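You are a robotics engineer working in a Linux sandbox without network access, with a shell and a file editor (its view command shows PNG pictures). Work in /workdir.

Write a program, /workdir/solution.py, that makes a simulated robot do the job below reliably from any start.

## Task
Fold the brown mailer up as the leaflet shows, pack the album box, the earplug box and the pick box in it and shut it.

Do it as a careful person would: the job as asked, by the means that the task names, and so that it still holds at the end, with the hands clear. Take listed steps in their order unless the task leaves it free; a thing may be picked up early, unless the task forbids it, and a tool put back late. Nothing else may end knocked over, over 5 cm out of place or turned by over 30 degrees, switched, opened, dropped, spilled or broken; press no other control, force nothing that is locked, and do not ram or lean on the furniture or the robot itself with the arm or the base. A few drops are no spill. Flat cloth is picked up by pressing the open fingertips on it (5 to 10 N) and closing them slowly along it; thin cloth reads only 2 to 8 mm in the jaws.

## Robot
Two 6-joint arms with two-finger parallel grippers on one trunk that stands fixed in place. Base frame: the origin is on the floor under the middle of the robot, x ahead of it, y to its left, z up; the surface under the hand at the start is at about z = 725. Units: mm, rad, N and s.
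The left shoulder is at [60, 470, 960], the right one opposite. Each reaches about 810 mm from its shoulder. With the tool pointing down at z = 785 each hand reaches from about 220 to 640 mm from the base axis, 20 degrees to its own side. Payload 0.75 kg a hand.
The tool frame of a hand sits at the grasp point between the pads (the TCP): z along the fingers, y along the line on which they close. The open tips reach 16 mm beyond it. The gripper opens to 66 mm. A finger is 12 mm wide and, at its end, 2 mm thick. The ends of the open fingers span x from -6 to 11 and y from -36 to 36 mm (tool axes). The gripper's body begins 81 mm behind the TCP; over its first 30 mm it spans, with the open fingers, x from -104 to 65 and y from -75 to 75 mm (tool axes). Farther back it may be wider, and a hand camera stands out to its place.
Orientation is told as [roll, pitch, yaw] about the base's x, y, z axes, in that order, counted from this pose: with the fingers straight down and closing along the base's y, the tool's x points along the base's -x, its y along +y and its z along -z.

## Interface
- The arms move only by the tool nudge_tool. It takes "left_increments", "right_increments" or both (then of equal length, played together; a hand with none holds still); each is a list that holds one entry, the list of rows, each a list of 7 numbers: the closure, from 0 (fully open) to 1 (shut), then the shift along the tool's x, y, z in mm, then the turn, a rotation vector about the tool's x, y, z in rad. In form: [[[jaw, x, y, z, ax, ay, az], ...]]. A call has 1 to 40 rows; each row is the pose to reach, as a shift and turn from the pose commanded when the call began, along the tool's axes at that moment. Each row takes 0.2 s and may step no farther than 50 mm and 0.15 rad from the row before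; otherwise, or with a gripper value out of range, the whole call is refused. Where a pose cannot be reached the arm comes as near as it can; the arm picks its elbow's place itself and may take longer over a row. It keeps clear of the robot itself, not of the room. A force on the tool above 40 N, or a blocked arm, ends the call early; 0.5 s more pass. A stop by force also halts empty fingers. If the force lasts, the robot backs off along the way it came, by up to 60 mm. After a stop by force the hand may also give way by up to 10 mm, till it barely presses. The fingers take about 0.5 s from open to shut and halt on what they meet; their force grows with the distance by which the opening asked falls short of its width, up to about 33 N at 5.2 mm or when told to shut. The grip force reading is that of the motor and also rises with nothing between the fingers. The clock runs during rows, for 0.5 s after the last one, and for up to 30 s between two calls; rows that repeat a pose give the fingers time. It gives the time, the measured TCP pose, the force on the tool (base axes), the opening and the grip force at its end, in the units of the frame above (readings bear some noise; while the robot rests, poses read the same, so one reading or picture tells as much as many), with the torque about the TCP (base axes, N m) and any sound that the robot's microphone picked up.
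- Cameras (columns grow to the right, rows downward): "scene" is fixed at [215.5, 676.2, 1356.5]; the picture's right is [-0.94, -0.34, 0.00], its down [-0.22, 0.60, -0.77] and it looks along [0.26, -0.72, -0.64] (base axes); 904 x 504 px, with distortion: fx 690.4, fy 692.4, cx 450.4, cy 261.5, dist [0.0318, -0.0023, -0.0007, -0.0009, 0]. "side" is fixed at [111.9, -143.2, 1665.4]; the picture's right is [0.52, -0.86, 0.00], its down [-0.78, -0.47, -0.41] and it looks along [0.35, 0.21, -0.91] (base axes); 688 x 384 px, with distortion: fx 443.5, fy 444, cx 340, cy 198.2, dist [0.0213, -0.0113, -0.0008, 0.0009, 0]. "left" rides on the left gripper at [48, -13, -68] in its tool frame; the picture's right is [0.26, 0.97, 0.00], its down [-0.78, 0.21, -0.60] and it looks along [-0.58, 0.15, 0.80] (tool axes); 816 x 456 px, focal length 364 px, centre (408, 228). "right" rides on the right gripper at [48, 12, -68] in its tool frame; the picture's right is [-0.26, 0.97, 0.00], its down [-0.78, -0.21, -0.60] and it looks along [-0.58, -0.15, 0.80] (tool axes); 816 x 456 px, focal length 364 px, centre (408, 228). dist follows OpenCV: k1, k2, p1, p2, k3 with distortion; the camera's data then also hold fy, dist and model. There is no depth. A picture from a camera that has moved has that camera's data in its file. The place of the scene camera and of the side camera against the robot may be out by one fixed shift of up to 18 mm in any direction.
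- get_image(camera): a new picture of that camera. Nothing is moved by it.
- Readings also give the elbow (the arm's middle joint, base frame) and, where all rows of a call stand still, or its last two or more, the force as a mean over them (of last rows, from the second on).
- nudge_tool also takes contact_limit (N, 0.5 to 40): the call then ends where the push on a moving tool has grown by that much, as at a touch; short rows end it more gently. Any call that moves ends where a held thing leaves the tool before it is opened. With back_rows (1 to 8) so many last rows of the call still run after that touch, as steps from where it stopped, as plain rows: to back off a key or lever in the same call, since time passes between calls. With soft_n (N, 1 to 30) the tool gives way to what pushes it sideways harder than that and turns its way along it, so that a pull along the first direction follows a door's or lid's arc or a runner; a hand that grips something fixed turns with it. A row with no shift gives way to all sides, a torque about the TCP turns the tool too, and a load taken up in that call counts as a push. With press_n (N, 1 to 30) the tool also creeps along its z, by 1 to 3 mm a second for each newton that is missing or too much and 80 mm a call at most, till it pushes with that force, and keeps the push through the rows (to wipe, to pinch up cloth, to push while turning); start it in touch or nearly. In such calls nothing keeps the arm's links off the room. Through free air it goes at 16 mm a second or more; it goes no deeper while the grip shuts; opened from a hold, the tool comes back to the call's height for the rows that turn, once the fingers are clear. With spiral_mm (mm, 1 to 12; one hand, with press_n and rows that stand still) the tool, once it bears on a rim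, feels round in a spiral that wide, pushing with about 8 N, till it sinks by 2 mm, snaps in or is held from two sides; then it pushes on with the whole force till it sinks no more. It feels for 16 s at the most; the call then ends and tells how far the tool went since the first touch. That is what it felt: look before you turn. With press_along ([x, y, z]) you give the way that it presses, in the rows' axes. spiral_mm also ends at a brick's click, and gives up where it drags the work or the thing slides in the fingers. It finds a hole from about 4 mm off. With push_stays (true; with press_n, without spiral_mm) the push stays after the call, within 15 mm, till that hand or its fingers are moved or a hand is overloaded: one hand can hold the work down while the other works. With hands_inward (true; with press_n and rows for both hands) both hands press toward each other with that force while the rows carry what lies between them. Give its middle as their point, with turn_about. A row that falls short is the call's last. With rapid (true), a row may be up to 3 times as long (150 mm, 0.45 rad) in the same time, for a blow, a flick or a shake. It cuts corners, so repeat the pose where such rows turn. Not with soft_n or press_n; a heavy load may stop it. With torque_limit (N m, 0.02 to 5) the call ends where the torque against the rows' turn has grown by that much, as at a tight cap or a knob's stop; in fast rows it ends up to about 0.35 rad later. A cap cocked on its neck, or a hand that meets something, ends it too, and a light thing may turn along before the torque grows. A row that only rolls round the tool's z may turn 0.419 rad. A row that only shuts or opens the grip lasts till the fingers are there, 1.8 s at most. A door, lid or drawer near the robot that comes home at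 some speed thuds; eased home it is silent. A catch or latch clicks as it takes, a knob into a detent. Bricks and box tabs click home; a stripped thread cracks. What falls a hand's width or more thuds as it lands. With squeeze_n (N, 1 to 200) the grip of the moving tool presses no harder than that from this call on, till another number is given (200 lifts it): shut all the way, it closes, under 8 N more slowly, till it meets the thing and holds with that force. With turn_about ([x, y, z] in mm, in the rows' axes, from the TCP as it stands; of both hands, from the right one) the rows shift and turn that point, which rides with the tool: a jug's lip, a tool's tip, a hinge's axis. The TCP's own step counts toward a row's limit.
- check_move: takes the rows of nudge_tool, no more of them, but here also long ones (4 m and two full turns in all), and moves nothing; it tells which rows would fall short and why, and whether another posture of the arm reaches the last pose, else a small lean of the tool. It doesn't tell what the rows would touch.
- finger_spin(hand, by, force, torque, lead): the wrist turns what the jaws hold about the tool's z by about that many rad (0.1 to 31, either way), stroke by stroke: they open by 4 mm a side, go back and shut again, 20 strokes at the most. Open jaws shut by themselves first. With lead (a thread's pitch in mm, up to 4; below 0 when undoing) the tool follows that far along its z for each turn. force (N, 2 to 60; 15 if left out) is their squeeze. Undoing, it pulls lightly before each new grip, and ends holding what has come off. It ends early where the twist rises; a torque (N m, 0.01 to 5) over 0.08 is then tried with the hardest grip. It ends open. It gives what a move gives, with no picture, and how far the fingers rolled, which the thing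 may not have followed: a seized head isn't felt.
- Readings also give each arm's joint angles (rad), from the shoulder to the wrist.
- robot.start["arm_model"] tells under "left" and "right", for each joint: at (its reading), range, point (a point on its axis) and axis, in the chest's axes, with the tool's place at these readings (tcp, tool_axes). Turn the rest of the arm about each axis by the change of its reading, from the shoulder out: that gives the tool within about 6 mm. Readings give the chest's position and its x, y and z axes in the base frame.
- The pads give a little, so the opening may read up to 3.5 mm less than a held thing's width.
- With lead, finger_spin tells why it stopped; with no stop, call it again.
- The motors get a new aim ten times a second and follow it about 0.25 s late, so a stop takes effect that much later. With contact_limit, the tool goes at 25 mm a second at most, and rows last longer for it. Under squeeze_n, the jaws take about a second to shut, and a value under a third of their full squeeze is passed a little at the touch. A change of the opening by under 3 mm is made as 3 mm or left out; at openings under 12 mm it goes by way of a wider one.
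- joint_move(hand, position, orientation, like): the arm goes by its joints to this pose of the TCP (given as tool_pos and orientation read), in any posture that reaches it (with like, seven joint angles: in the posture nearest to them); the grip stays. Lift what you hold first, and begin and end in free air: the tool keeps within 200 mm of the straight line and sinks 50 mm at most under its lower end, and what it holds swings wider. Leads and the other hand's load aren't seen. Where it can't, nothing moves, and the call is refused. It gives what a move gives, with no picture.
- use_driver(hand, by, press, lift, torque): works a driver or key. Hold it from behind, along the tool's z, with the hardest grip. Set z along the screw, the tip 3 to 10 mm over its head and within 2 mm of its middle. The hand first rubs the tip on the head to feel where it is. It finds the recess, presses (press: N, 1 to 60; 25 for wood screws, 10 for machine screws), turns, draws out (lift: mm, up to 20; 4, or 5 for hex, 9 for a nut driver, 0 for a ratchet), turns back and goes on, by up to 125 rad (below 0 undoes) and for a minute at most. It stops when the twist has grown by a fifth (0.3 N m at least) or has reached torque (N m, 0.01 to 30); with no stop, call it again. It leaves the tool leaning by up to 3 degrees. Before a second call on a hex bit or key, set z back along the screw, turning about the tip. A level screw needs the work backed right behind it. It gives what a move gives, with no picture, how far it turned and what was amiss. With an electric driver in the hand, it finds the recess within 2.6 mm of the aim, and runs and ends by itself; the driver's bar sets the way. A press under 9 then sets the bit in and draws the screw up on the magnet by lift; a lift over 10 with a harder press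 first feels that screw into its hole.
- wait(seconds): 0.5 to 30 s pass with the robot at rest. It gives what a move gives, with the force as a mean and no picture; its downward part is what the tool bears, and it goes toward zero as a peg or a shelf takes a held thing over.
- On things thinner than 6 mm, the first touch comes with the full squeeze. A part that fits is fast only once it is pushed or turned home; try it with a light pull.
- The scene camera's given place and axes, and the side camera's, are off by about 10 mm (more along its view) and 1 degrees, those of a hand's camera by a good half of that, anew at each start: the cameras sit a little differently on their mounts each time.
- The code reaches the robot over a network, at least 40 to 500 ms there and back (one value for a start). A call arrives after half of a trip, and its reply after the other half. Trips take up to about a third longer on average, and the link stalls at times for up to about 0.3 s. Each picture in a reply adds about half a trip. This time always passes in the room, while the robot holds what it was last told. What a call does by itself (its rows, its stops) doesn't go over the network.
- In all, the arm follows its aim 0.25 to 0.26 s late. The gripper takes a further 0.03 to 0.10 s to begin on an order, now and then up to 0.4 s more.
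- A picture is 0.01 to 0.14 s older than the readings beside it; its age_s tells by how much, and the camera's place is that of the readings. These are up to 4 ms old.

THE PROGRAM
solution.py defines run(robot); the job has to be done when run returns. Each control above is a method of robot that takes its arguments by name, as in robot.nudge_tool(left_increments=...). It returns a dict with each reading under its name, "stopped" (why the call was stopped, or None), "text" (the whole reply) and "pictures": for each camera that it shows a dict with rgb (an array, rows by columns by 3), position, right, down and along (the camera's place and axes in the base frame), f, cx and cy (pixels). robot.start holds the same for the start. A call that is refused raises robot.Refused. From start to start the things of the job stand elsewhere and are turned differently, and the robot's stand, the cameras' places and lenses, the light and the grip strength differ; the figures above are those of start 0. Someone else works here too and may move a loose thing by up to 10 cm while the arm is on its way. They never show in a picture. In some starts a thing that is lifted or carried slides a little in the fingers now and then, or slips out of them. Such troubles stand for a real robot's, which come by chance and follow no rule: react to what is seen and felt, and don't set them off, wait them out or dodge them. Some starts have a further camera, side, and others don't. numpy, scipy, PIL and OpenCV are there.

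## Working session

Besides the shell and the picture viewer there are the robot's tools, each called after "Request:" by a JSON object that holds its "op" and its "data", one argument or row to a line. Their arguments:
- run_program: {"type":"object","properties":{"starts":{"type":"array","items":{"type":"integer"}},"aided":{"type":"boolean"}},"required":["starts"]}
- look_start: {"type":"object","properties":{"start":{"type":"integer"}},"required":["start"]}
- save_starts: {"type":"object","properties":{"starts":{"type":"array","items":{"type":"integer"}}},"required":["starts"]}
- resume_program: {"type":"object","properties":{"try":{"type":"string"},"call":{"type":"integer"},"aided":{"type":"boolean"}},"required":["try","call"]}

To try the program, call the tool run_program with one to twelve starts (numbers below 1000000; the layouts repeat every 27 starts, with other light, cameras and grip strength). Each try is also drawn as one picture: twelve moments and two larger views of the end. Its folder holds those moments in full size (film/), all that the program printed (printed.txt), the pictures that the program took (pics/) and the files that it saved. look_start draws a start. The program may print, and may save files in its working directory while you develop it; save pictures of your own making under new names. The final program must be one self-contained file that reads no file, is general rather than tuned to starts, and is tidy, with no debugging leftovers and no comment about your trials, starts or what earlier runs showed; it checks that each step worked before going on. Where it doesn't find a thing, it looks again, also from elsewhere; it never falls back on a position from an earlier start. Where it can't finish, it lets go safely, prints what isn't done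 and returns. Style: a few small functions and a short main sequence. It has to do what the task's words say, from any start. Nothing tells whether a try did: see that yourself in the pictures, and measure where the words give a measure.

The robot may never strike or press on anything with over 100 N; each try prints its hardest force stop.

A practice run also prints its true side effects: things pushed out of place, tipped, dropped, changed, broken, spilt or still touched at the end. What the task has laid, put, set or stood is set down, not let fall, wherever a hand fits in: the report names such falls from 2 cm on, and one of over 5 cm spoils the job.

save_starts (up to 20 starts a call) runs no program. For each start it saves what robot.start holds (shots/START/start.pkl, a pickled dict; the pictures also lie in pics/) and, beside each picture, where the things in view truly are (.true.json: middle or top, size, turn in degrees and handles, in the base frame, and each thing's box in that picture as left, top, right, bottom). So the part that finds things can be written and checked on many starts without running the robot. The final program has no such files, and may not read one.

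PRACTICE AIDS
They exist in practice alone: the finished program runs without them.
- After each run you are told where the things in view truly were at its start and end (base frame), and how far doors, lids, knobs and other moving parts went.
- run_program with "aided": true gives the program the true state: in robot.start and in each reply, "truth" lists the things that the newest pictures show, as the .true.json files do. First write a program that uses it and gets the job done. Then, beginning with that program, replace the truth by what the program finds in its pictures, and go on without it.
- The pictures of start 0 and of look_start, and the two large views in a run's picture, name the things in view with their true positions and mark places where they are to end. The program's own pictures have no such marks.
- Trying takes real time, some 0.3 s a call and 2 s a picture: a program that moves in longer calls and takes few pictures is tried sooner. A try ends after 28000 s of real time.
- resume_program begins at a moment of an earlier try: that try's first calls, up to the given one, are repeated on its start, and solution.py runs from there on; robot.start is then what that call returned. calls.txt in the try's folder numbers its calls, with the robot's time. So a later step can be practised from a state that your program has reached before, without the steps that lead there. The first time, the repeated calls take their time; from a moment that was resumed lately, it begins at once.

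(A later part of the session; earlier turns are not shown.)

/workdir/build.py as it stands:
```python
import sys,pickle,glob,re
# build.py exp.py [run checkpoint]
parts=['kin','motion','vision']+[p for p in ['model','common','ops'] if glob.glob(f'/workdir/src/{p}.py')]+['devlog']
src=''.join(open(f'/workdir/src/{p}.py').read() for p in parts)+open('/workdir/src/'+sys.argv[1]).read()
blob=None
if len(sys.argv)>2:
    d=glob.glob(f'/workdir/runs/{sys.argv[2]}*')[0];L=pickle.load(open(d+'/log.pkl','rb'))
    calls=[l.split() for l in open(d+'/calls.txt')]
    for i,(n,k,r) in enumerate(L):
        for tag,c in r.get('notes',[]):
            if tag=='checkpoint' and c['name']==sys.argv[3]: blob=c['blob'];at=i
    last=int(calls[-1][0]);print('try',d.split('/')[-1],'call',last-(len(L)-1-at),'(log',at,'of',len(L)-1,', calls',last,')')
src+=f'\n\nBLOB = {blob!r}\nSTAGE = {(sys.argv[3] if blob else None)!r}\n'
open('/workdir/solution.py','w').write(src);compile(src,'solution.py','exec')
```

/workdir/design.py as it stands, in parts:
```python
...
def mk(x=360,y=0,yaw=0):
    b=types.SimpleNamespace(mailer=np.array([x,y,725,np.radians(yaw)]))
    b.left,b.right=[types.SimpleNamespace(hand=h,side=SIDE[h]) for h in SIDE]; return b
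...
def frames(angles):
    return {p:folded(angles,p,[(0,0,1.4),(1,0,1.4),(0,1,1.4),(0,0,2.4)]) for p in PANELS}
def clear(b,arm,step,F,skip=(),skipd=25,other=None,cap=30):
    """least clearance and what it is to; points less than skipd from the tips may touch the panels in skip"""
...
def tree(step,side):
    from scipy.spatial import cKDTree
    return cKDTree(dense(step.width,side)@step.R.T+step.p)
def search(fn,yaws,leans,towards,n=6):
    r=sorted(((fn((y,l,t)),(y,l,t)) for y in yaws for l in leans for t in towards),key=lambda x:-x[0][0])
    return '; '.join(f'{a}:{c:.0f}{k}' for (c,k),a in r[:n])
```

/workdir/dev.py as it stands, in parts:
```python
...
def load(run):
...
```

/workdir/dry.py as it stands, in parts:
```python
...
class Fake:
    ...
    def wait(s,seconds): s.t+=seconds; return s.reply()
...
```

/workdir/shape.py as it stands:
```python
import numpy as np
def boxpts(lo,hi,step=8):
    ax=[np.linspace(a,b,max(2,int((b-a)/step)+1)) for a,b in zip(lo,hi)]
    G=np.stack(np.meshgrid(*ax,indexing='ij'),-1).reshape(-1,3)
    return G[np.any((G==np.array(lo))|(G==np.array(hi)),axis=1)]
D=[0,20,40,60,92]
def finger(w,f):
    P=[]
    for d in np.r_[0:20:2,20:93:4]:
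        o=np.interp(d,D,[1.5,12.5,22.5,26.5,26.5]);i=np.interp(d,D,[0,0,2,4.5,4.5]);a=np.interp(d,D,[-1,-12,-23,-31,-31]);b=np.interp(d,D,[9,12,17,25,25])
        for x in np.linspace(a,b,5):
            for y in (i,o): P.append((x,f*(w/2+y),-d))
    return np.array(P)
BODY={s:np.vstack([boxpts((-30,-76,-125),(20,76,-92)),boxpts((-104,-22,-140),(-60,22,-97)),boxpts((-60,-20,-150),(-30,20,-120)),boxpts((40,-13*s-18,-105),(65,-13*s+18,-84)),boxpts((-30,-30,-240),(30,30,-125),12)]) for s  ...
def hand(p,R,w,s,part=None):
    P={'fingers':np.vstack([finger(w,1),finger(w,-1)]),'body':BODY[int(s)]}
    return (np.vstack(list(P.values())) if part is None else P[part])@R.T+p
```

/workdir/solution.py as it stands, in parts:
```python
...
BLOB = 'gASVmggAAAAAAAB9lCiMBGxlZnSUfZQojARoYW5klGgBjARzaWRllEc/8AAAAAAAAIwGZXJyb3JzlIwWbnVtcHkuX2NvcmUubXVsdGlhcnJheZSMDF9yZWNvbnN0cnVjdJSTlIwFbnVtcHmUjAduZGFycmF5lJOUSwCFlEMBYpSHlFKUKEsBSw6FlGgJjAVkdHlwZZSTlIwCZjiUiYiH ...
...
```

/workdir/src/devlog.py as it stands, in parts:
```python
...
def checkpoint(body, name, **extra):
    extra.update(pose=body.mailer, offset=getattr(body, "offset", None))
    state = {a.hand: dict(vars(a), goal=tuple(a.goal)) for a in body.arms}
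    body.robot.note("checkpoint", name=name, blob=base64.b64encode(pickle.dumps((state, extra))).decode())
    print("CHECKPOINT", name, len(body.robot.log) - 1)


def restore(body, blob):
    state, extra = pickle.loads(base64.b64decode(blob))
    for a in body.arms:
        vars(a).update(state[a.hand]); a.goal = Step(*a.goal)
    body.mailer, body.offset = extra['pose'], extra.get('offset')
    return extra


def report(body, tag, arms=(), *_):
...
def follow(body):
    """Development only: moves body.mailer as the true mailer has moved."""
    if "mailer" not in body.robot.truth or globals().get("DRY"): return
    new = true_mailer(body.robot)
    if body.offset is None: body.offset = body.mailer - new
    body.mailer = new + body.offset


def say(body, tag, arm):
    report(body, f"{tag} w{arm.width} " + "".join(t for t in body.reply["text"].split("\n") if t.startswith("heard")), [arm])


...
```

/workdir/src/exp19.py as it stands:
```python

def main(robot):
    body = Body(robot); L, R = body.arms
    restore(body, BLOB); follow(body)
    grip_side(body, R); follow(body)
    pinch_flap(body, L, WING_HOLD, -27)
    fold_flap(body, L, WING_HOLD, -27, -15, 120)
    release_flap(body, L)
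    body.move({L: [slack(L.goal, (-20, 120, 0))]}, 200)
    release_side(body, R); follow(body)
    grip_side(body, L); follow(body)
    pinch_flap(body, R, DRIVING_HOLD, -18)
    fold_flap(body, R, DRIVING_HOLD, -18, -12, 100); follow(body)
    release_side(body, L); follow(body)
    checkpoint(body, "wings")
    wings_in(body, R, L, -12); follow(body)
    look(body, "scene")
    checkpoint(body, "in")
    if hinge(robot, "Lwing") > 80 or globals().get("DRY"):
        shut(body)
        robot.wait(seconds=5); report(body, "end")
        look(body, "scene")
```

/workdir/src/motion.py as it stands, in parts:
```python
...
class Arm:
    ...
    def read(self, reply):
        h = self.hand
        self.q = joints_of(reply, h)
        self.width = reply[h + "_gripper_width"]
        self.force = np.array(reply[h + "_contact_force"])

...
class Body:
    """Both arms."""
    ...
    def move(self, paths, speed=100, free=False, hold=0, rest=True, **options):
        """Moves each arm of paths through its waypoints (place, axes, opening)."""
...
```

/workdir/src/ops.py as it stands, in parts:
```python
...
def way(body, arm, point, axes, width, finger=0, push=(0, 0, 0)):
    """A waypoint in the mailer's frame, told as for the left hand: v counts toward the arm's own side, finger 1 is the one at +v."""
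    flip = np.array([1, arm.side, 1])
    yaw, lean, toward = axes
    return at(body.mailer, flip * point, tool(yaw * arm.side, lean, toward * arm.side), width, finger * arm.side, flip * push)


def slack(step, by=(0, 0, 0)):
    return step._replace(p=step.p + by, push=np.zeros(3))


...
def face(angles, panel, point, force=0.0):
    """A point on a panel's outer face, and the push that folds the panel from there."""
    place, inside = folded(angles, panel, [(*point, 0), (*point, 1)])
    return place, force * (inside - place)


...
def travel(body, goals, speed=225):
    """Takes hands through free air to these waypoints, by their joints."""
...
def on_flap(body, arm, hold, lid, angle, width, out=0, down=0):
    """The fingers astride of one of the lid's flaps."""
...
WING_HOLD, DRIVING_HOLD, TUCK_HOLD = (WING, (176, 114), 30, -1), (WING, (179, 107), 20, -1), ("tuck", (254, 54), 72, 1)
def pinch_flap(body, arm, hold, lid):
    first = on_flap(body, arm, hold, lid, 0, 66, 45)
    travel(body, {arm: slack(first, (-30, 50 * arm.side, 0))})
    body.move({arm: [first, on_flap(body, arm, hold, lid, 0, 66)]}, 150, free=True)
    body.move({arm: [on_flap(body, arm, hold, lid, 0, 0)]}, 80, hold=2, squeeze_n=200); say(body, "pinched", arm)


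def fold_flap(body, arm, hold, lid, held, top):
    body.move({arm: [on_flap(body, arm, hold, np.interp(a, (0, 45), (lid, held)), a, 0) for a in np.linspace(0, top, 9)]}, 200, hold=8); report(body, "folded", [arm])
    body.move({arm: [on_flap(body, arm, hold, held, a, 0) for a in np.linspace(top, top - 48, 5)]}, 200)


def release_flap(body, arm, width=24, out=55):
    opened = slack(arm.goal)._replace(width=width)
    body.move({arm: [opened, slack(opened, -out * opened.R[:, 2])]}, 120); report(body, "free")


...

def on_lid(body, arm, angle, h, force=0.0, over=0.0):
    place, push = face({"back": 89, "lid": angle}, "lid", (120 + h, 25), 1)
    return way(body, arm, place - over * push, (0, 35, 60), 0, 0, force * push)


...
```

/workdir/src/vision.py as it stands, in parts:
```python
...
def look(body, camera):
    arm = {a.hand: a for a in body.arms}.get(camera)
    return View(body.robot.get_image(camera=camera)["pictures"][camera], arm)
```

View /workdir/pics/a.png

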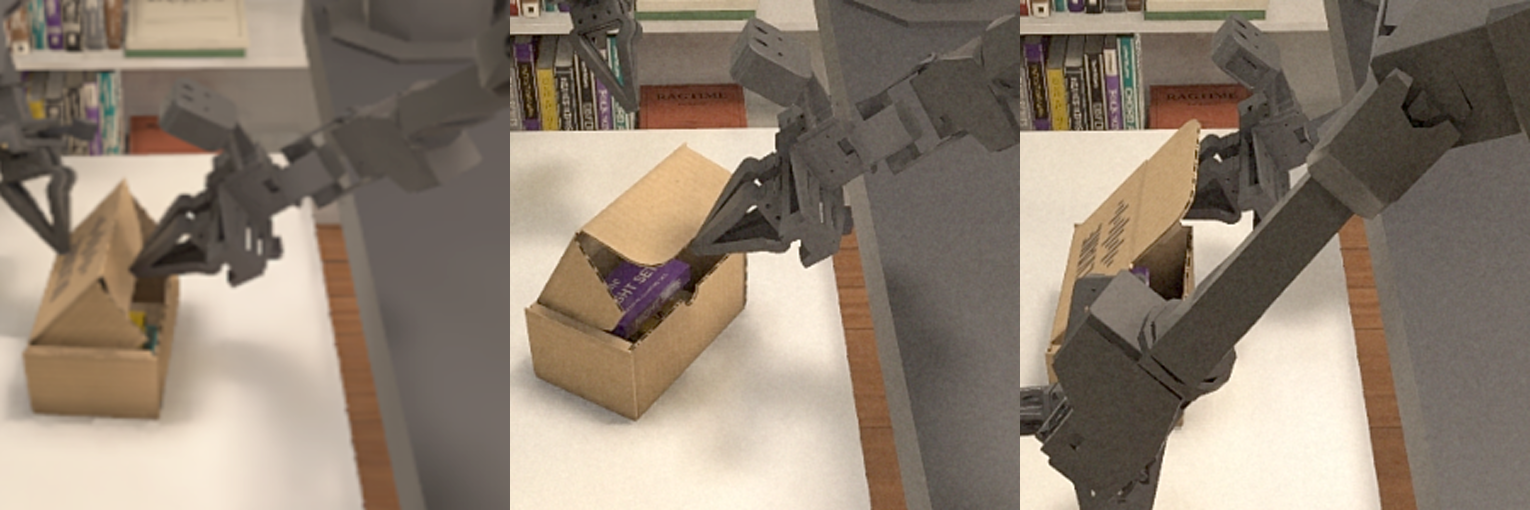

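```bash
cd /workdir; python3 - <<'E'
s=open('src/ops.py').read()
i=s.index("def on_lid(")
s=s[:i]+'''def on_lid(body, arm, angle, force=0.0, over=0.0):
    place, push = face({"back": 90, "lid": angle}, "lid", (190, 0), 1)
    return way(body, arm, place - over * push, (0, 33, 60), 0, 0, force * push)


def before_tuck(body, arm, lid, tuck, force=0.0, over=0.0):
    place, push = face({"back": 90, "lid": lid, "tuck": tuck}, "tuck", (255, 0), 1)
    return way(body, arm, place - over * push, (0, 54, 180), 0, 0, force * push)


def shut(body):
    L, R = body.arms
    pinch_flap(body, L, TUCK_HOLD, 43)
    release_flap(body, R, 20, 48)
    body.move({R: [slack(R.goal, (0, -50, 25))]}, 150)
    travel(body, {R: slack(on_lid(body, R, 42, over=20), (-20, -130, 50))})
    body.move({R: [on_lid(body, R, 42, over=20), on_lid(body, R, 42, over=3)]}, 100, free=True); report(body, "on lid", [R])
    fold_flap(body, L, TUCK_HOLD, 43, 43, 94)
    release_flap(body, L); follow(body)
    checkpoint(body, "tuck")
    first = before_tuck(body, L, 40, 48, over=25)
    body.move({L: [slack(L.goal, (40, 40, 150))]}, 200)
    travel(body, {L: slack(first, (20, 70, 70))})
    travel(body, {L: first}, 120)
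    body.move({L: [before_tuck(body, L, 42, a, 1.5) for a in (48, 60, 72, 85)], R: [on_lid(body, R, 42)]}, 40, rest=False); report(body, "tuck 85", [L])
    body.move({L: [before_tuck(body, L, 43, a, 2) for a in (100, 110, 119)], R: [on_lid(body, R, 43, 2.5)]}, 40, hold=2, rest=False); report(body, "tuck 119", [L, R])
    body.move({L: [before_tuck(body, L, a, 117, 2) for a in (50, 57)], R: [on_lid(body, R, a, 4) for a in (51, 59)]}, 30, hold=3, rest=False); report(body, "entered", [L, R])
    stop = way(body, L, (-52, 0, 55), (0, 54, 180), 0)
    body.move({L: [slack(L.goal, (-26, 0, 2)), slack(stop, (-10, 0, 0)), stop]}, 60); report(body, "left", [R])
    body.move({R: [on_lid(body, R, a, 4) for a in (66, 74, 82, 91)]}, 40, hold=3); say(body, "down", R)
    body.move({R: [on_lid(body, R, 92, 7)]}, 40, hold=8); say(body, "pressed", R)
    body.move({R: [on_lid(body, R, 90, over=10), slack(on_lid(body, R, 90, over=70), (0, -120, 0))], L: [slack(stop, (-15, 0, 10)), slack(stop, (-15, 30, 70))]}, 100); report(body, "shut")
'''
open('src/ops.py','w').write(s)
open('src/exp20.py','w').write('''

def main(robot):
    body = Body(robot); L, R = body.arms
    restore(body, BLOB); follow(body)
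    shut(body)
    robot.wait(seconds=10); report(body, "end")
    look(body, "scene")
''')
E
python3 build.py exp20.py 040 in; V=1 python3 dry.py
```

```text
try 040_start21 call 308 (log 32 of 54 , calls 330 )
3 pinched w0.0 ; 4 free; 7 on lid; 8 folded; 10 free; 14 tuck 85; 15 tuck 119; 16 entered; 17 left; 18 down w0.0 ; 19 pressed w0.0 ; 20 shut; 21 end; 
time 79 calls 21
!! right platform 4:14 5:15
!! hands 15:10 16:3 17:8 18:6 19:13 20:17
```

```bash
cd /workdir; cat > d1.py <<'E'
from design import *
b=mk(375);L,R=b.left,b.right
def ang(lid,tuck): return {"back":90,"front":90,"lid":lid,"tuck":tuck,("wing",1):88,("wing",-1):88,("outer",1):90,("outer",-1):90,("top",1):85,("top",-1):85,("inner",1):95,("inner",-1):95,("front ear",1):90,("front ear",-1):90,("back ear",1):90,("back ear",-1):90}
stages=[(42,before_tuck(b,L,42,48),48),(43,before_tuck(b,L,43,119),119),(59,before_tuck(b,L,57,117),117),(75,way(b,L,(-52,0,55),(0,54,180),0),100),(90,way(b,L,(-52,0,55),(0,54,180),0),90),(42,on_flap(b,L,TUCK_HOLD,43,0,0),0),(42,on_flap(b,L,TUCK_HOLD,43,94,0),94)]
S=[(a,tree(s,1),frames(ang(a,t))) for a,s,t in stages]
def fn(ax):
    r=[]
    for a,T,F in S:
        place,push=face({"back":90,"lid":a},"lid",(190,0),1)
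        r.append(clear(b,R,way(b,R,place,ax,0),F,skip=("lid",),skipd=30,other=T))
    return min(r)
print(search(fn,range(-180,180,30),(20,30,40),(0,30,60,90),10))
E
python3 d1.py
```

```text
(-30, 40, 60):11tuck; (60, 40, 60):9tuck; (60, 20, 30):9tuck; (30, 20, 30):8hand; (60, 30, 30):8reach; (150, 30, 30):8tuck; (60, 30, 60):7tuck; (-120, 40, 60):7tuck; (0, 40, 60):7lid; (-30, 30, 60):7hand
```

```bash
cd /workdir; sed -i 's/(0, 33, 60), 0, 0, force/(-30, 40, 62), 0, 0, force/' src/ops.py; python3 build.py exp20.py 040 in; python3 dry.py
```

```text
try 040_start21 call 308 (log 32 of 54 , calls 330 )

time 80 calls 21
!! right platform 4:14 5:15
!! hands 15:22 16:18 17:23 18:21 19:21 20:29
```

Request:
{"op": "resume_program", "data": {
  "try": "040_start21",
  "call": 308,
  "aided": true
}}

```text
start 21: the program ran to its end; ended at 1053 s after 22 calls; force stops 0; side effects: none; picture: runs/041_start21/film.png
truly, at the start (base frame, mm): brown mailer middle [347.0, 9.0, 726.0], turned -91.0 degrees; album box middle [275.0, 307.0, 733.0], turned 87.0 degrees; brown mailer inside top [351.0, 9.0, 728.0], turned -91.0 degrees; earplug box middle [574.0, -264.0, 733.0], turned 62.0 degrees; pick box middle [545.0, 206.0, 733.0], turned 86.0 degrees; brown mailer right outer wall middle [345.0, -110.0, 726.0], turned to -0.0 degrees (shut 90.0, open 0.0); brown mailer right wall top middle [344.0, -149.0, 726.0], turned to -0.0 degrees (shut 90.0, open 0.0); brown mailer right front ear middle [262.0, -90.0, 726.0], turned to -0.0 degrees (shut 90.0, open 0.0); brown mailer right back ear middle [428.0, -94.0, 726.0], turned to 0.0 degrees (shut 90.0, open 0.0); brown mailer right inner wall middle [343.0, -187.0, 726.0], turned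 to -0.0 degrees (shut 90.0, open 0.0); brown mailer front wall middle [263.0, 11.0, 726.0], turned to 0.0 degrees (shut 90.0, open 0.0); brown mailer back wall middle [432.0, 7.0, 726.0], turned to -0.0 degrees (shut 90.0, open 0.0); brown mailer right lid wing middle [511.0, -93.0, 726.0], turned to 0.0 degrees (shut 90.0, open 0.0); brown mailer left inner wall middle [352.0, 205.0, 726.0], turned to -0.0 degrees (shut 90.0, open 0.0); brown mailer lid middle [515.0, 5.0, 726.0], turned to -0.0 degrees (shut 90.0, open 0.0); brown mailer left wall top middle [351.0, 167.0, 726.0], turned to -0.0 degrees (shut 90.0, open 0.0)
truly, at the end (base frame, mm): brown mailer middle [427.0, -16.0, 726.0], turned -89.0 degrees; album box middle [428.0, -24.0, 768.0], turned -89.0 degrees; brown mailer inside top [431.0, -16.0, 728.0], turned -89.0 degrees; earplug box middle [426.0, -18.0, 736.0], turned 0.0 degrees; pick box middle [425.0, -18.0, 752.0], turned -180.0 degrees; brown mailer tuck flap middle [356.0, -17.0, 823.0], turned to 38.6 degrees (shut 90.0, open 0.0); brown mailer right wall top middle [427.0, -96.0, 798.0], turned to 80.1 degrees (shut 90.0, open 0.0); brown mailer right lid wing middle [422.0, -89.0, 790.0], turned to 88.8 degrees (shut 90.0, open 0.0); brown mailer lid middle [430.0, -16.0, 815.0], turned to 67.4 degrees (shut 90.0, open 0.0); brown mailer front wall middle [378.0, -17.0, 762.0], turned to 91.0 degrees (shut 90.0, open 0.0); brown mailer left lid wing middle [421.0, 56.0, 790.0], turned to 88.8 degrees (shut 90.0, open 0.0); brown mailer left wall top middle [426.0, 64.0, 798.0], turned to 82.2 degrees (shut 90.0, open 0.0); brown mailer right front ear middle [401.0, -97.0, 760.0], turned to 89.4 degrees (shut 90.0, open 0.0);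 brown mailer right outer wall middle [427.0, -100.0, 762.0], turned to 89.7 degrees (shut 90.0, open 0.0); brown mailer right inner wall middle [427.0, -93.0, 764.0], turned to 99.2 degrees (shut 90.0, open 0.0); brown mailer right back ear middle [454.0, -96.0, 760.0], turned to 89.4 degrees (shut 90.0, open 0.0)
truly, parts that move: brown mailer right outer wall turns from 90 (shut) to 0 (open) degrees: -0 at the start, -0 to 89.9 on the way, 89.7 at the end; brown mailer right wall top turns from 90 (shut) to 0 (open) degrees: -0 at the start, -0 to 81.1 on the way, 80.1 at the end; brown mailer right front ear turns from 90 (shut) to 0 (open) degrees: -0 at the start, -0 to 89.5 on the way, 89.4 at the end; brown mailer right back ear turns from 90 (shut) to 0 (open) degrees: 0 at the start, 0 to 89.5 on the way, 89.4 at the end; brown mailer right inner wall turns from 90 (shut) to 0 (open) degrees: -0 at the start, -0 to 99.5 on the way, 99.2 at the end; brown mailer front wall turns from 90 (shut) to 0 (open) degrees: 0 at the start, 0 to 91 on the way, 91 at the end; brown mailer back wall turns from 90 (shut) to 0 (open) degrees: -0 at the start, -0 to 91.1 on the way, 91.1 at the end; brown mailer right lid wing turns from 90 (shut) to 0 (open) degrees: 0 at the start, -0.7 to 100 on the way, 88.8 at the end
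3 pinched w1.8 : l(-42,53,173) e(-3,-1,1) | M383,-6,-3 t1 front=90 Lwing=88 Ltop=82 lid=41 Rin=99 Rwing=88 Rtop=80
4 free: | M382,-6,-2 t1 front=90 Lwing=88 Ltop=82 lid=40 Rin=99 Rwing=88 Rtop=80
7 on lid: r(6,1,130) e(1,1,3) | M382,-7,-2 back=91 front=90 Lwing=88 Ltop=82 lid=38 Rin=99 Rwing=88 Rtop=80 tuck=2
8 folded: l(-46,52,113) e(-5,-2,-1) | M412,-13,-3 t11 back=91 front=90 Lin=97 Lwing=88 Ltop=82 lid=45 Rwing=88 Rtop=80 tuck=77
10 free: | M402,-11,-3 t8 back=91 front=90 Lin=97 Lwing=88 Ltop=82 lid=42 Rin=99 Rwing=88 Rtop=80 tuck=37
CHECKPOINT tuck 10
14 tuck 85: l(-47,-1,122) e(0,-1,3) | M389,-12,0 back=91 front=90 Lwing=89 Ltop=82 lid=60 Rin=99 Rwing=89 Rtop=80 tuck=42
15 tuck 119: l(-24,3,106) e(6,3,3) r(-4,3,123) e(-6,3,-2) | M420,-11,-2 back=91 front=90 Lin=97 Lwing=89 Ltop=82 lid=70 Rin=99 Rwing=89 Rtop=80 tuck=42
16 entered: l(-27,4,88) e(9,4,4) r(-21,3,104) e(-11,3,-6) | M420,-12,-2 back=91 front=90 Lin=97 Lwing=89 Ltop=82 lid=82 Rin=99 Rwing=89 Rtop=80 tuck=42
17 left: r(-21,3,103) e(-11,3,-7) | M425,-12,-2 back=91 front=90 Lwing=89 Ltop=82 lid=81 Rin=99 Rwing=89 Rtop=80 tuck=55
18 down w0.0 : r(-23,2,78) e(-2,2,6) | M427,-11,-2 back=91 front=91 Lwing=89 Ltop=82 lid=87 Rin=99 Rwing=89 Rtop=80 tuck=40
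19 pressed w0.0 : r(-23,3,78) e(-2,3,7) | M427,-11,-2 back=91 front=91 Lwing=89 Ltop=82 lid=87 Rin=99 Rwing=89 Rtop=80 tuck=40
20 shut: | M427,-16,1 front=91 Lwing=89 Ltop=82 lid=67 Rin=99 Rwing=89 Rtop=80 tuck=39
21 end: | M427,-16,1 front=91 Lwing=89 Ltop=82 lid=67 Rin=99 Rwing=89 Rtop=80 tuck=39
```

```bash
cd /workdir; python3 - <<'E'
s=open('src/ops.py').read()
s=s.replace('''def on_lid(body, arm, angle, force=0.0, over=0.0):
    place, push = face({"back": 90, "lid": angle}, "lid", (190, 0), 1)''','''def on_lid(body, arm, angle, force=0.0, over=0.0, h=70):
    place, push = face({"back": 90, "lid": angle}, "lid", (120 + h, 0), 1)''')
s=s.replace("slack(on_lid(body, R, 42, over=20), (-20, -130, 50))","slack(on_lid(body, R, 42, over=20, h=24), (-20, -130, 70))")
s=s.replace("[on_lid(body, R, 42, over=20), on_lid(body, R, 42, over=3)]","[on_lid(body, R, 42, over=20, h=24), on_lid(body, R, 42, over=0, h=24)]")
s=s.replace("""    body.move({L: [slack(L.goal, (40, 40, 150))]}, 200)
""","""    body.move({L: [slack(L.goal, (40, 40, 150))], R: [on_lid(body, R, 38, over=6, h=h) for h in (28, 70)]}, 200); follow(body); report(body, "up", [R])
""")
s=s.replace("fold_flap(body, L, TUCK_HOLD, 43, 43, 94)","fold_flap(body, L, TUCK_HOLD, 43, 43, 98)")
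s=s.replace('''"tuck", (255, 0), 1)''','''"tuck", (np.interp(tuck, (60, 110), (264, 256)), 0), 1)''')
open('src/ops.py','w').write(s)
E
python3 build.py exp20.py 040 in; python3 dry.py
```

```text
try 040_start21 call 308 (log 32 of 54 , calls 330 )

time 80 calls 21
!! right platform 4:14 5:15
!! hands 15:23 16:19 17:24 18:21 19:21 20:29
```

Request:
{"op": "resume_program", "data": {
  "try": "040_start21",
  "call": 308,
  "aided": true
}}

```text
start 21: the program ran to its end; ended at 1054 s after 22 calls; force stops 0; side effects: none; picture: runs/042_start21/film.png
truly, at the start (base frame, mm): brown mailer middle [347.0, 9.0, 726.0], turned -91.0 degrees; album box middle [275.0, 307.0, 733.0], turned 87.0 degrees; brown mailer inside top [351.0, 9.0, 728.0], turned -91.0 degrees; earplug box middle [574.0, -264.0, 733.0], turned 62.0 degrees; pick box middle [545.0, 206.0, 733.0], turned 86.0 degrees; brown mailer right outer wall middle [345.0, -110.0, 726.0], turned to -0.0 degrees (shut 90.0, open 0.0); brown mailer right wall top middle [344.0, -149.0, 726.0], turned to -0.0 degrees (shut 90.0, open 0.0); brown mailer right front ear middle [262.0, -90.0, 726.0], turned to -0.0 degrees (shut 90.0, open 0.0); brown mailer right back ear middle [428.0, -94.0, 726.0], turned to 0.0 degrees (shut 90.0, open 0.0); brown mailer right inner wall middle [343.0, -187.0, 726.0], turned to -0.0 degrees (shut 90.0, open 0.0); brown mailer front wall middle [263.0, 11.0, 726.0], turned to 0.0 degrees (shut 90.0, open 0.0); brown mailer back wall middle [432.0, 7.0, 726.0], turned to -0.0 degrees (shut 90.0, open 0.0); brown mailer right lid wing middle [511.0, -93.0, 726.0], turned to 0.0 degrees (shut 90.0, open 0.0); brown mailer left inner wall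 middle [352.0, 205.0, 726.0], turned to -0.0 degrees (shut 90.0, open 0.0); brown mailer lid middle [515.0, 5.0, 726.0], turned to -0.0 degrees (shut 90.0, open 0.0); brown mailer left wall top middle [351.0, 167.0, 726.0], turned to -0.0 degrees (shut 90.0, open 0.0)
truly, at the end (base frame, mm): brown mailer middle [363.0, -7.0, 726.0], turned -91.0 degrees; album box middle [374.0, -14.0, 768.0], turned -92.0 degrees; brown mailer inside top [367.0, -7.0, 728.0], turned -91.0 degrees; earplug box middle [365.0, -8.0, 736.0], turned -2.0 degrees; pick box middle [369.0, -8.0, 752.0], turned 178.0 degrees; brown mailer right wall top middle [361.0, -87.0, 798.0], turned to 80.0 degrees (shut 90.0, open 0.0); brown mailer lid middle [364.0, -7.0, 796.0], turned to 91.5 degrees (shut 90.0, open 0.0); brown mailer left wall top middle [364.0, 74.0, 798.0], turned to 82.0 degrees (shut 90.0, open 0.0); brown mailer tuck flap middle [317.0, -6.0, 762.0], turned to 88.1 degrees (shut 90.0, open 0.0); brown mailer front wall middle [314.0, -6.0, 762.0], turned to 90.0 degrees (shut 90.0, open 0.0); brown mailer right lid wing middle [364.0, -79.0, 770.0], turned to 89.2 degrees (shut 90.0, open 0.0); brown mailer right outer wall middle [361.0, -90.0, 762.0], turned to 89.7 degrees (shut 90.0, open 0.0); brown mailer left lid wing middle [367.0, 66.0, 770.0], turned to 89.2 degrees (shut 90.0, open 0.0); brown mailer right inner wall middle [361.0, -83.0, 764.0], turned to 99.3 degrees (shut 90.0, open 0.0); brown mailer left inner wall middle [364.0, 70.0, 764.0], turned to 97.4 degrees (shut 90.0, open 0.0); brown mailer left outer wall middle [364.0, 77.0, 762.0], turned to 89.7 degrees (shut 90.0, open 0.0)
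truly, parts that move: brown mailer right outer wall turns from 90 (shut) to 0 (open) degrees: -0 at the start, -0 to 89.7 on the way, 89.7 at the end; brown mailer right wall top turns from 90 (shut) to 0 (open) degrees: -0 at the start, -0 to 80.2 on the way, 80 at the end; brown mailer right front ear turns from 90 (shut) to 0 (open) degrees: -0 at the start, -0 to -0 on the way, -0 at the end; brown mailer right back ear turns from 90 (shut) to 0 (open) degrees: 0 at the start, 0 to 0 on the way, 0 at the end; brown mailer right inner wall turns from 90 (shut) to 0 (open) degrees: -0 at the start, -0 to 99.3 on the way, 99.3 at the end; brown mailer front wall turns from 90 (shut) to 0 (open) degrees: 0 at the start, 0 to 91.1 on the way, 90 at the end; brown mailer back wall turns from 90 (shut) to 0 (open) degrees: -0 at the start, -0 to 91.1 on the way, 90.4 at the end; brown mailer right lid wing turns from 90 (shut) to 0 (open) degrees: 0 at the start, 0 to 89.2 on the way, 89.2 at the end
3 pinched w1.8 : l(-42,53,173) e(-3,-1,1) | M383,-6,-3 t1 back=91 front=90 Lin=97 Lwing=88 Ltop=82 lid=41 Rin=99 Rwing=88 Rtop=80
4 free: | M382,-6,-2 t1 back=91 front=90 Lin=97 Lwing=88 Ltop=82 lid=40 Rin=99 Rwing=88 Rtop=80
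7 on lid: r(36,1,93) e(2,1,2) | M381,-7,-2 back=91 front=90 Lin=97 Lwing=88 Ltop=82 lid=38 Rin=99 Rwing=88 Rtop=80 tuck=2
8 folded: l(-42,53,112) e(-4,-1,-0) | M383,-10,-3 back=91 front=90 Lin=97 Lwing=88 Ltop=82 lid=41 Rin=99 Rwing=88 Rtop=80 tuck=97
10 free: | M377,-8,-4 back=91 front=90 Lin=97 Lwing=87 Ltop=82 lid=28 Rin=99 Rwing=87 Rtop=80 tuck=54
CHECKPOINT tuck 10
11 up: r(24,-1,131) e(2,-0,-1) | M367,-7,-4 back=91 front=90 Lin=97 Lwing=87 Ltop=82 lid=25 Rin=99 Rwing=87 Rtop=80 tuck=54
14 tuck 85: l(-53,-0,116) e(-1,-0,-0) | M365,-7,-4 back=91 front=90 Lin=97 Lwing=88 Ltop=82 lid=41 Rin=99 Rwing=88 Rtop=80 tuck=90
15 tuck 119: l(-32,-2,103) e(-3,-2,0) r(5,-0,125) e(3,-1,1) | M365,-7,-4 back=91 front=90 Lin=97 Lwing=88 Ltop=82 lid=42 Rin=99 Rwing=88 Rtop=80 tuck=126
16 entered: l(-38,-0,81) e(-2,-0,-1) r(-9,-1,109) e(2,-1,-0) | M365,-7,-4 back=91 front=90 Lin=97 Lwing=89 Ltop=82 lid=59 Rin=99 Rwing=89 Rtop=80 tuck=131
17 left: r(-17,1,106) e(-7,1,-4) | M361,-6,-2 back=91 front=91 Lin=97 Lwing=89 Ltop=82 lid=63 Rin=99 Rwing=89 Rtop=80 tuck=109
18 down w0.0 : r(-22,-0,73) e(-1,-0,0) | M362,-7,-1 back=90 front=90 Lin=97 Lwing=89 Ltop=82 lid=92 Rin=99 Rwing=89 Rtop=80 tuck=88
19 pressed w0.0 : r(-22,0,72) e(-1,0,1) | M363,-7,-1 back=90 front=90 Lin=97 Lwing=89 Ltop=82 lid=92 Rin=99 Rwing=89 Rtop=80 tuck=88
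20 shut: | M363,-7,-1 front=90 Lin=97 Lwing=89 Ltop=82 lid=92 Rin=99 Rwing=89 Rtop=80 tuck=88
21 end: | M363,-7,-1 front=90 Lin=97 Lwing=89 Ltop=82 lid=92 Rin=99 Rwing=89 Rtop=80 tuck=88
```

View /workdir/runs/042_start21/film.png

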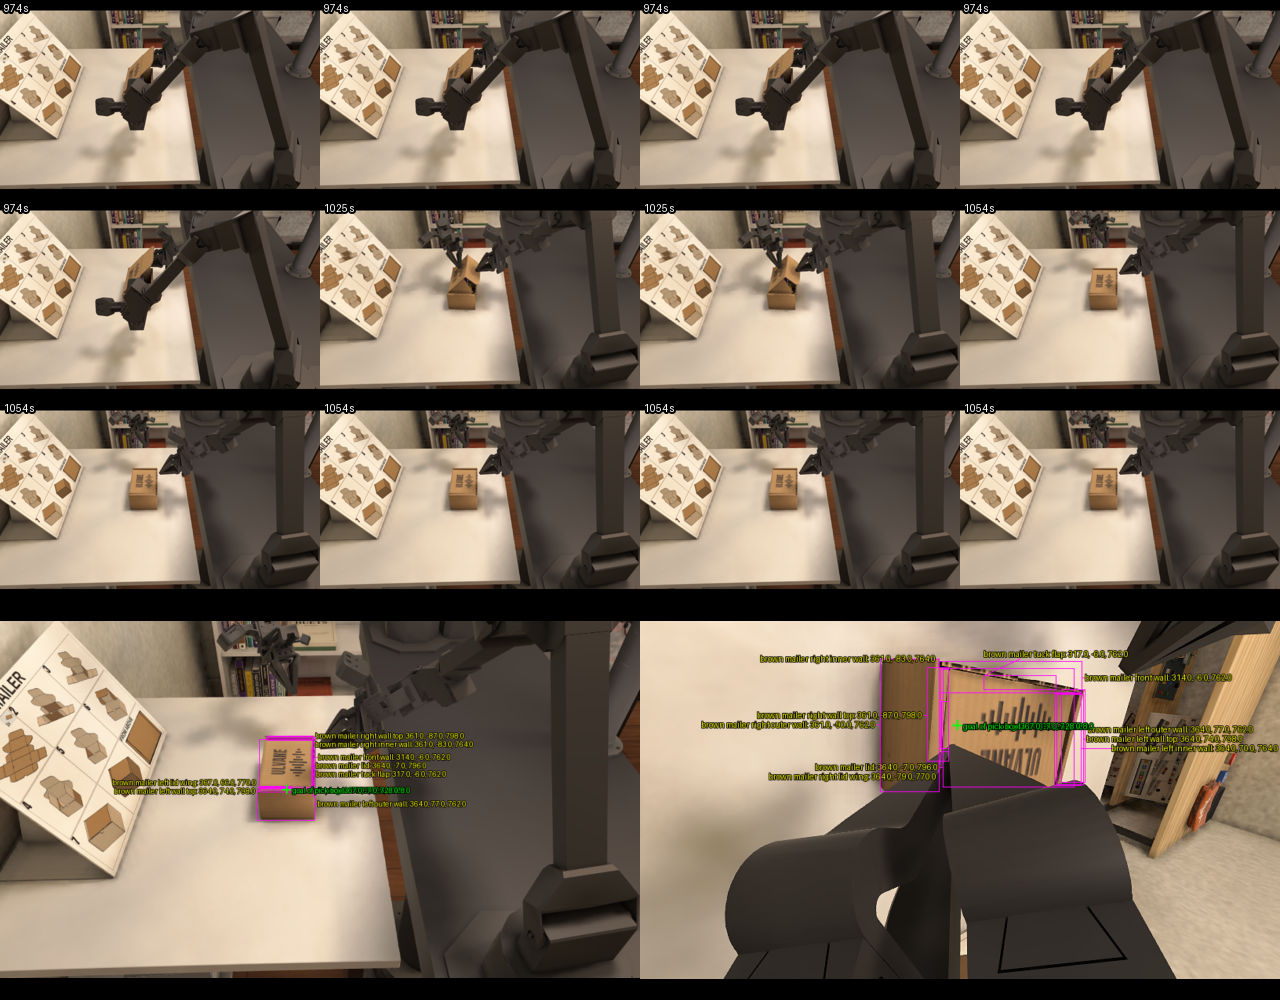

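Request:
{"op": "save_starts", "data": {
  "starts": [27,28,29,30,31,32,33,34,35,36,37,38,39,40,41,42,43,44,45,46]
}}

```text
shots/27: start.pkl, pics/000_scene.true.json, pics/000_right.true.json, pics/000_left.true.json, pics/000_side.true.json
shots/28: start.pkl, pics/000_scene.true.json, pics/000_right.true.json, pics/000_left.true.json, pics/000_side.true.json
shots/29: start.pkl, pics/000_scene.true.json, pics/000_right.true.json, pics/000_left.true.json, pics/000_side.true.json
shots/30: start.pkl, pics/000_scene.true.json, pics/000_right.true.json, pics/000_left.true.json, pics/000_side.true.json
shots/31: start.pkl, pics/000_scene.true.json, pics/000_right.true.json, pics/000_left.true.json, pics/000_side.true.json
shots/32: start.pkl, pics/000_scene.true.json, pics/000_right.true.json, pics/000_left.true.json, pics/000_side.true.json
shots/33: start.pkl, pics/000_scene.true.json, pics/000_right.true.json, pics/000_left.true.json, pics/000_side.true.json
shots/34: start.pkl, pics/000_scene.true.json, pics/000_right.true.json, pics/000_left.true.json, pics/000_side.true.json
shots/35: start.pkl, pics/000_scene.true.json, pics/000_right.true.json, pics/000_left.true.json, pics/000_side.true.json
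shots/36: start.pkl, pics/000_scene.true.json, pics/000_right.true.json, pics/000_left.true.json, pics/000_side.true.json
shots/37: start.pkl, pics/000_scene.true.json, pics/000_right.true.json, pics/000_left.true.json, pics/000_side.true.json
shots/38: start.pkl, pics/000_scene.true.json, pics/000_right.true.json, pics/000_left.true.json, pics/000_side.true.json
shots/39: start.pkl, pics/000_scene.true.json, pics/000_right.true.json, pics/000_left.true.json, pics/000_side.true.json
shots/40: start.pkl, pics/000_scene.true.json, pics/000_right.true.json, pics/000_left.true.json, pics/000_side.true.json
shots/41: start.pkl, pics/000_scene.true.json, pics/000_right.true.json, pics/000_left.true.json, pics/000_side.true.json
shots/42: start.pkl, pics/000_scene.true.json, pics/000_right.true.json, pics/000_left.true.json, pics/000_side.true.json
shots/43: start.pkl, pics/000_scene.true.json, pics/000_right.true.json, pics/000_left.true.json, pics/000_side.true.json
shots/44: start.pkl, pics/000_scene.true.json, pics/000_right.true.json, pics/000_left.true.json, pics/000_side.true.json
shots/45: start.pkl, pics/000_scene.true.json, pics/000_right.true.json, pics/000_left.true.json, pics/000_side.true.json
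shots/46: start.pkl, pics/000_scene.true.json, pics/000_right.true.json, pics/000_left.true.json, pics/000_side.true.json
```

```bash
cd /workdir; cat d2.py; python3 d2.py; python3 - <<'E'
import cv2,numpy as np,glob
ims=[]
for s in range(27,47):
    im=cv2.imread(f'shots/{s}/pics/000_scene.png') if glob.glob(f'shots/{s}/pics/000_scene.png') else cv2.imread(glob.glob(f'shots/{s}/pics/*scene.png')[0])
    im=cv2.resize(im,(400,224),interpolation=cv2.INTER_AREA);cv2.putText(im,str(s),(3,16),0,0.55,(0,0,255),2);ims.append(im)
cv2.imwrite('pics/a.png',np.vstack([np.hstack(ims[i:i+4]) for i in range(0,20,4)]))
E
```

```text
from dev import *
for s in range(27):
    T={}
    for f in glob.glob(f'shots/{s}/pics/*.true.json'):
        j=json.load(open(f)); j=j if isinstance(j,list) else j.get('things',j)
        for t in j: T[t['name']]=t
    m=T['brown mailer']; o=f"{s:2d} M({m['centre'][0]:.0f},{m['centre'][1]:.0f},{m['yaw']+90:.0f})"
    for n in ('album','earplug','pick'):
        t=T.get(n+' box')
        if not t: o+=' --'; continue
        c=np.array(t['centre']); h='left' if c[1]>0 else 'right'; d=(c-shoulder(h))[:2]
        o+=f" {n[0]}({c[0]:.0f},{c[1]:.0f},{t['yaw']:.0f}|{np.linalg.norm(d):.0f})"
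    print(o)
print(T['album box'])
 0 M(312,42,7) a(481,295,-93|456) e(467,-282,-159|448) p(587,217,-177|585)
 1 M(243,2,-25) a(514,132,-80|566) e(521,-287,-21|496) p(403,146,-35|472)
 2 M(293,12,16) a(250,302,164|254) e(442,-245,31|443) p(465,276,-103|449)
 3 M(326,16,-9) a(671,254,-18|648) e(404,-344,-138|366) p(592,175,-176|608)
 4 M(315,23,-14) a(482,296,154|456) e(451,-234,-67|457) p(528,191,-15|545)
 5 M(234,-48,-12) a(438,131,-124|508) e(520,-291,40|494) p(547,210,19|552)
 6 M(258,11,-14) a(429,307,13|403) e(367,-262,-153|371) p(529,148,62|569)
 7 M(265,54,-10) a(383,299,147|365) e(361,-208,-88|399) p(536,358,-96|489)
 8 M(309,-12,15) a(432,266,36|424) e(506,-230,-75|506) p(622,274,20|595)
 9 M(279,-80,-30) a(241,156,113|362) e(436,-361,-36|391) p(514,124,-37|571)
10 M(272,-11,1) a(497,229,68|499) e(408,-244,-63|415) p(388,264,67|387)
11 M(362,-7,34) a(466,290,-95|444) e(597,-161,3|620) p(663,268,-50|636)
12 M(279,-118,7) a(374,161,-38|441) e(487,-287,-139|465) p(494,123,-74|556)
13 M(345,139,-6) a(508,368,180|459) e(464,-128,-99|529) p(613,303,106|578)
14 M(326,-16,-1) a(294,266,0|310) e(417,-294,87|398) p(431,268,-171|422)
15 M(346,27,31) a(385,282,-138|375) e(555,-245,52|544) p(558,311,97|523)
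16 M(340,93,-15) a(327,356,5|290) e(473,-208,-33|489) p(498,308,-103|467)
17 M(342,-4,-25) a(549,107,143|609) e(322,-308,-155|308) p(516,249,1|507)
18 M(270,165,-30) a(513,287,134|489) e(456,-138,172|517) p(451,414,158|395)
19 M(319,53,-11) a(266,335,117|246) e(577,-120,-7|624) p(515,278,67|494)
20 M(350,4,-23) a(485,286,143|463) e(388,-256,32|392) p(617,286,99|587)
21 M(347,9,-1) a(275,307,87|270) e(574,-264,62|554) p(545,206,86|552)
22 M(244,59,24) a(347,314,10|327) e(512,-115,37|575) p(581,259,0|562)
23 M(305,31,16) a(365,315,-32|342) e(660,-288,11|627) p(475,279,113|457)
24 M(274,159,8) a(344,426,25|287) e(398,-88,139|510) p(457,394,153|404)
25 M(315,-16,16) a(410,265,-78|406) e(543,-232,87|538) p(567,231,-43|561)
26 M(319,-8,2) a(429,226,101|442) e(519,-240,37|513) p(536,250,-73|524)
{'name': 'album box', 'centre': [429.0, 226.0, 733.0], 'size': [95.0, 50.0, 16.0], 'yaw': 101.0, 'tilt': 0, 'foot_top_z': [725.0, 741.0], 'box': [314, 108, 412, 168]}
```

View /workdir/pics/a.png

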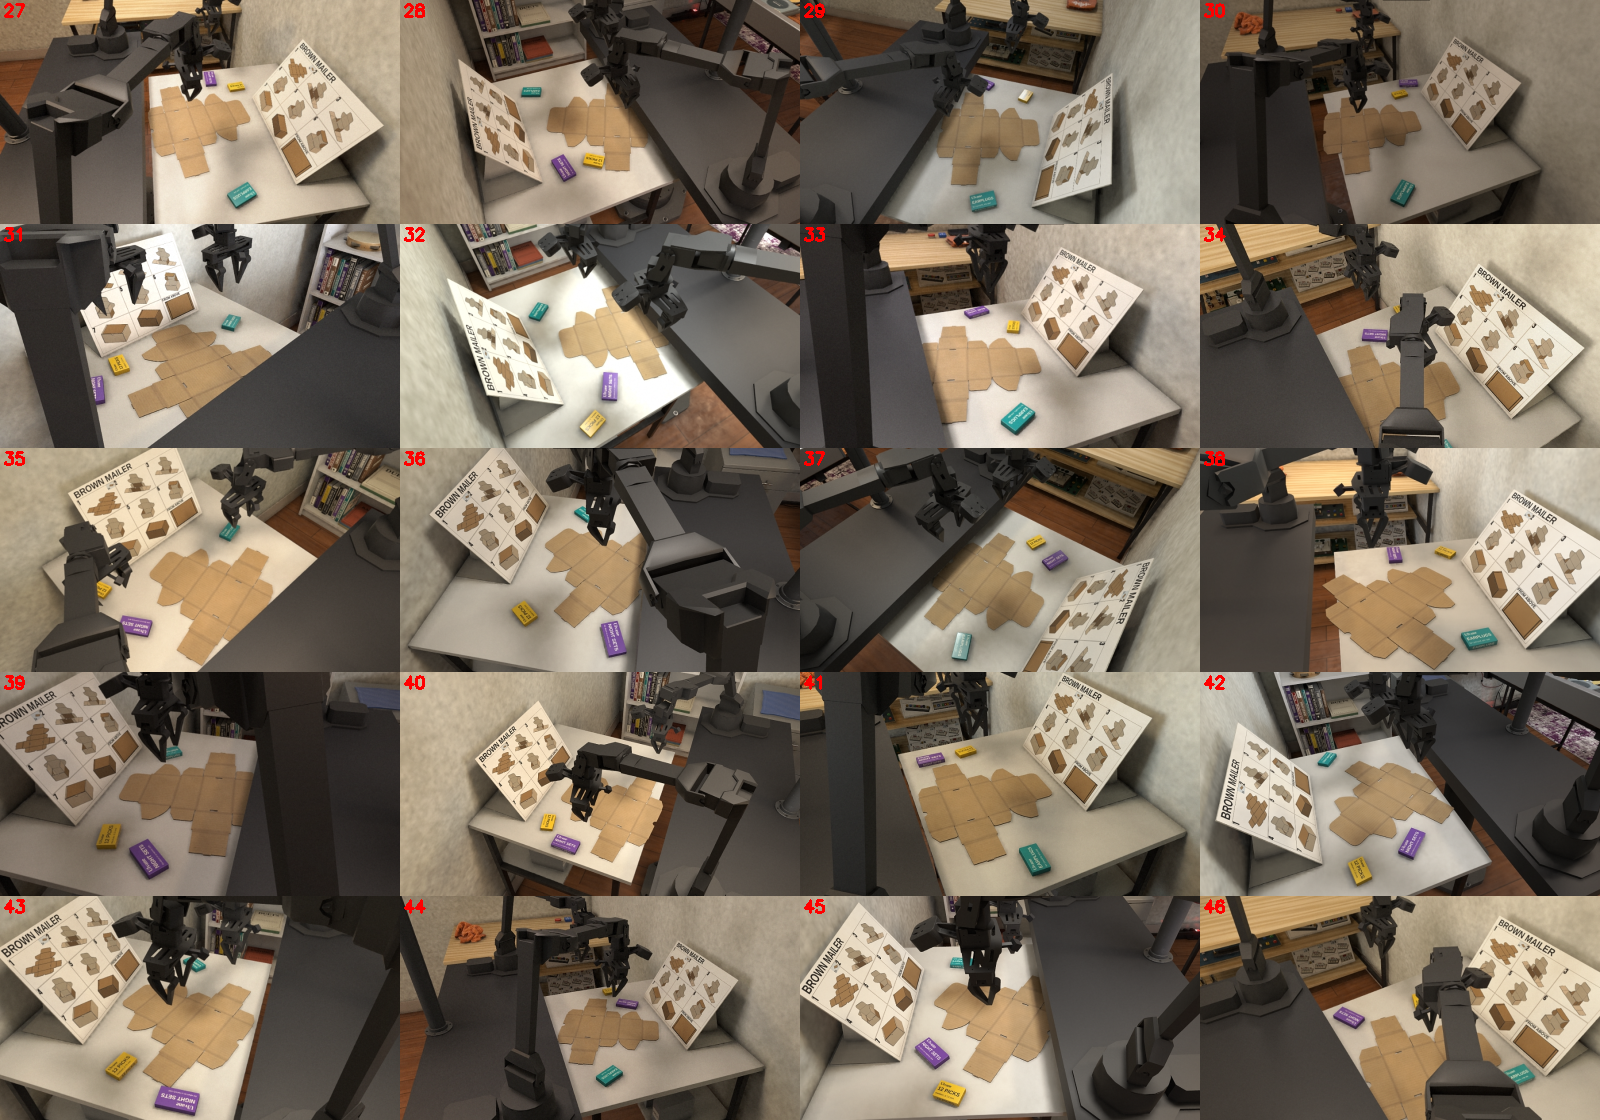

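```bash
cd /workdir; python3 - <<'E'
import cv2,numpy as np,glob
ims=[]
for s in (27,30,31,32,36,37,39,40):
  for c in ('left','right','side'):
    im=cv2.imread(glob.glob(f'shots/{s}/pics/*{c}.png')[0])
    im=cv2.resize(im,(266,150),interpolation=cv2.INTER_AREA);cv2.putText(im,f'{s}{c}',(3,16),0,0.5,(0,0,255),1);ims.append(im)
cv2.imwrite('pics/a.png',np.vstack([np.hstack(ims[i:i+6]) for i in range(0,24,6)]))
import pickle
print([s for s in range(47) if 'side' not in pickle.load(open(f'shots/{s}/start.pkl','rb'))['pictures']])
E
```

```text
[]
```

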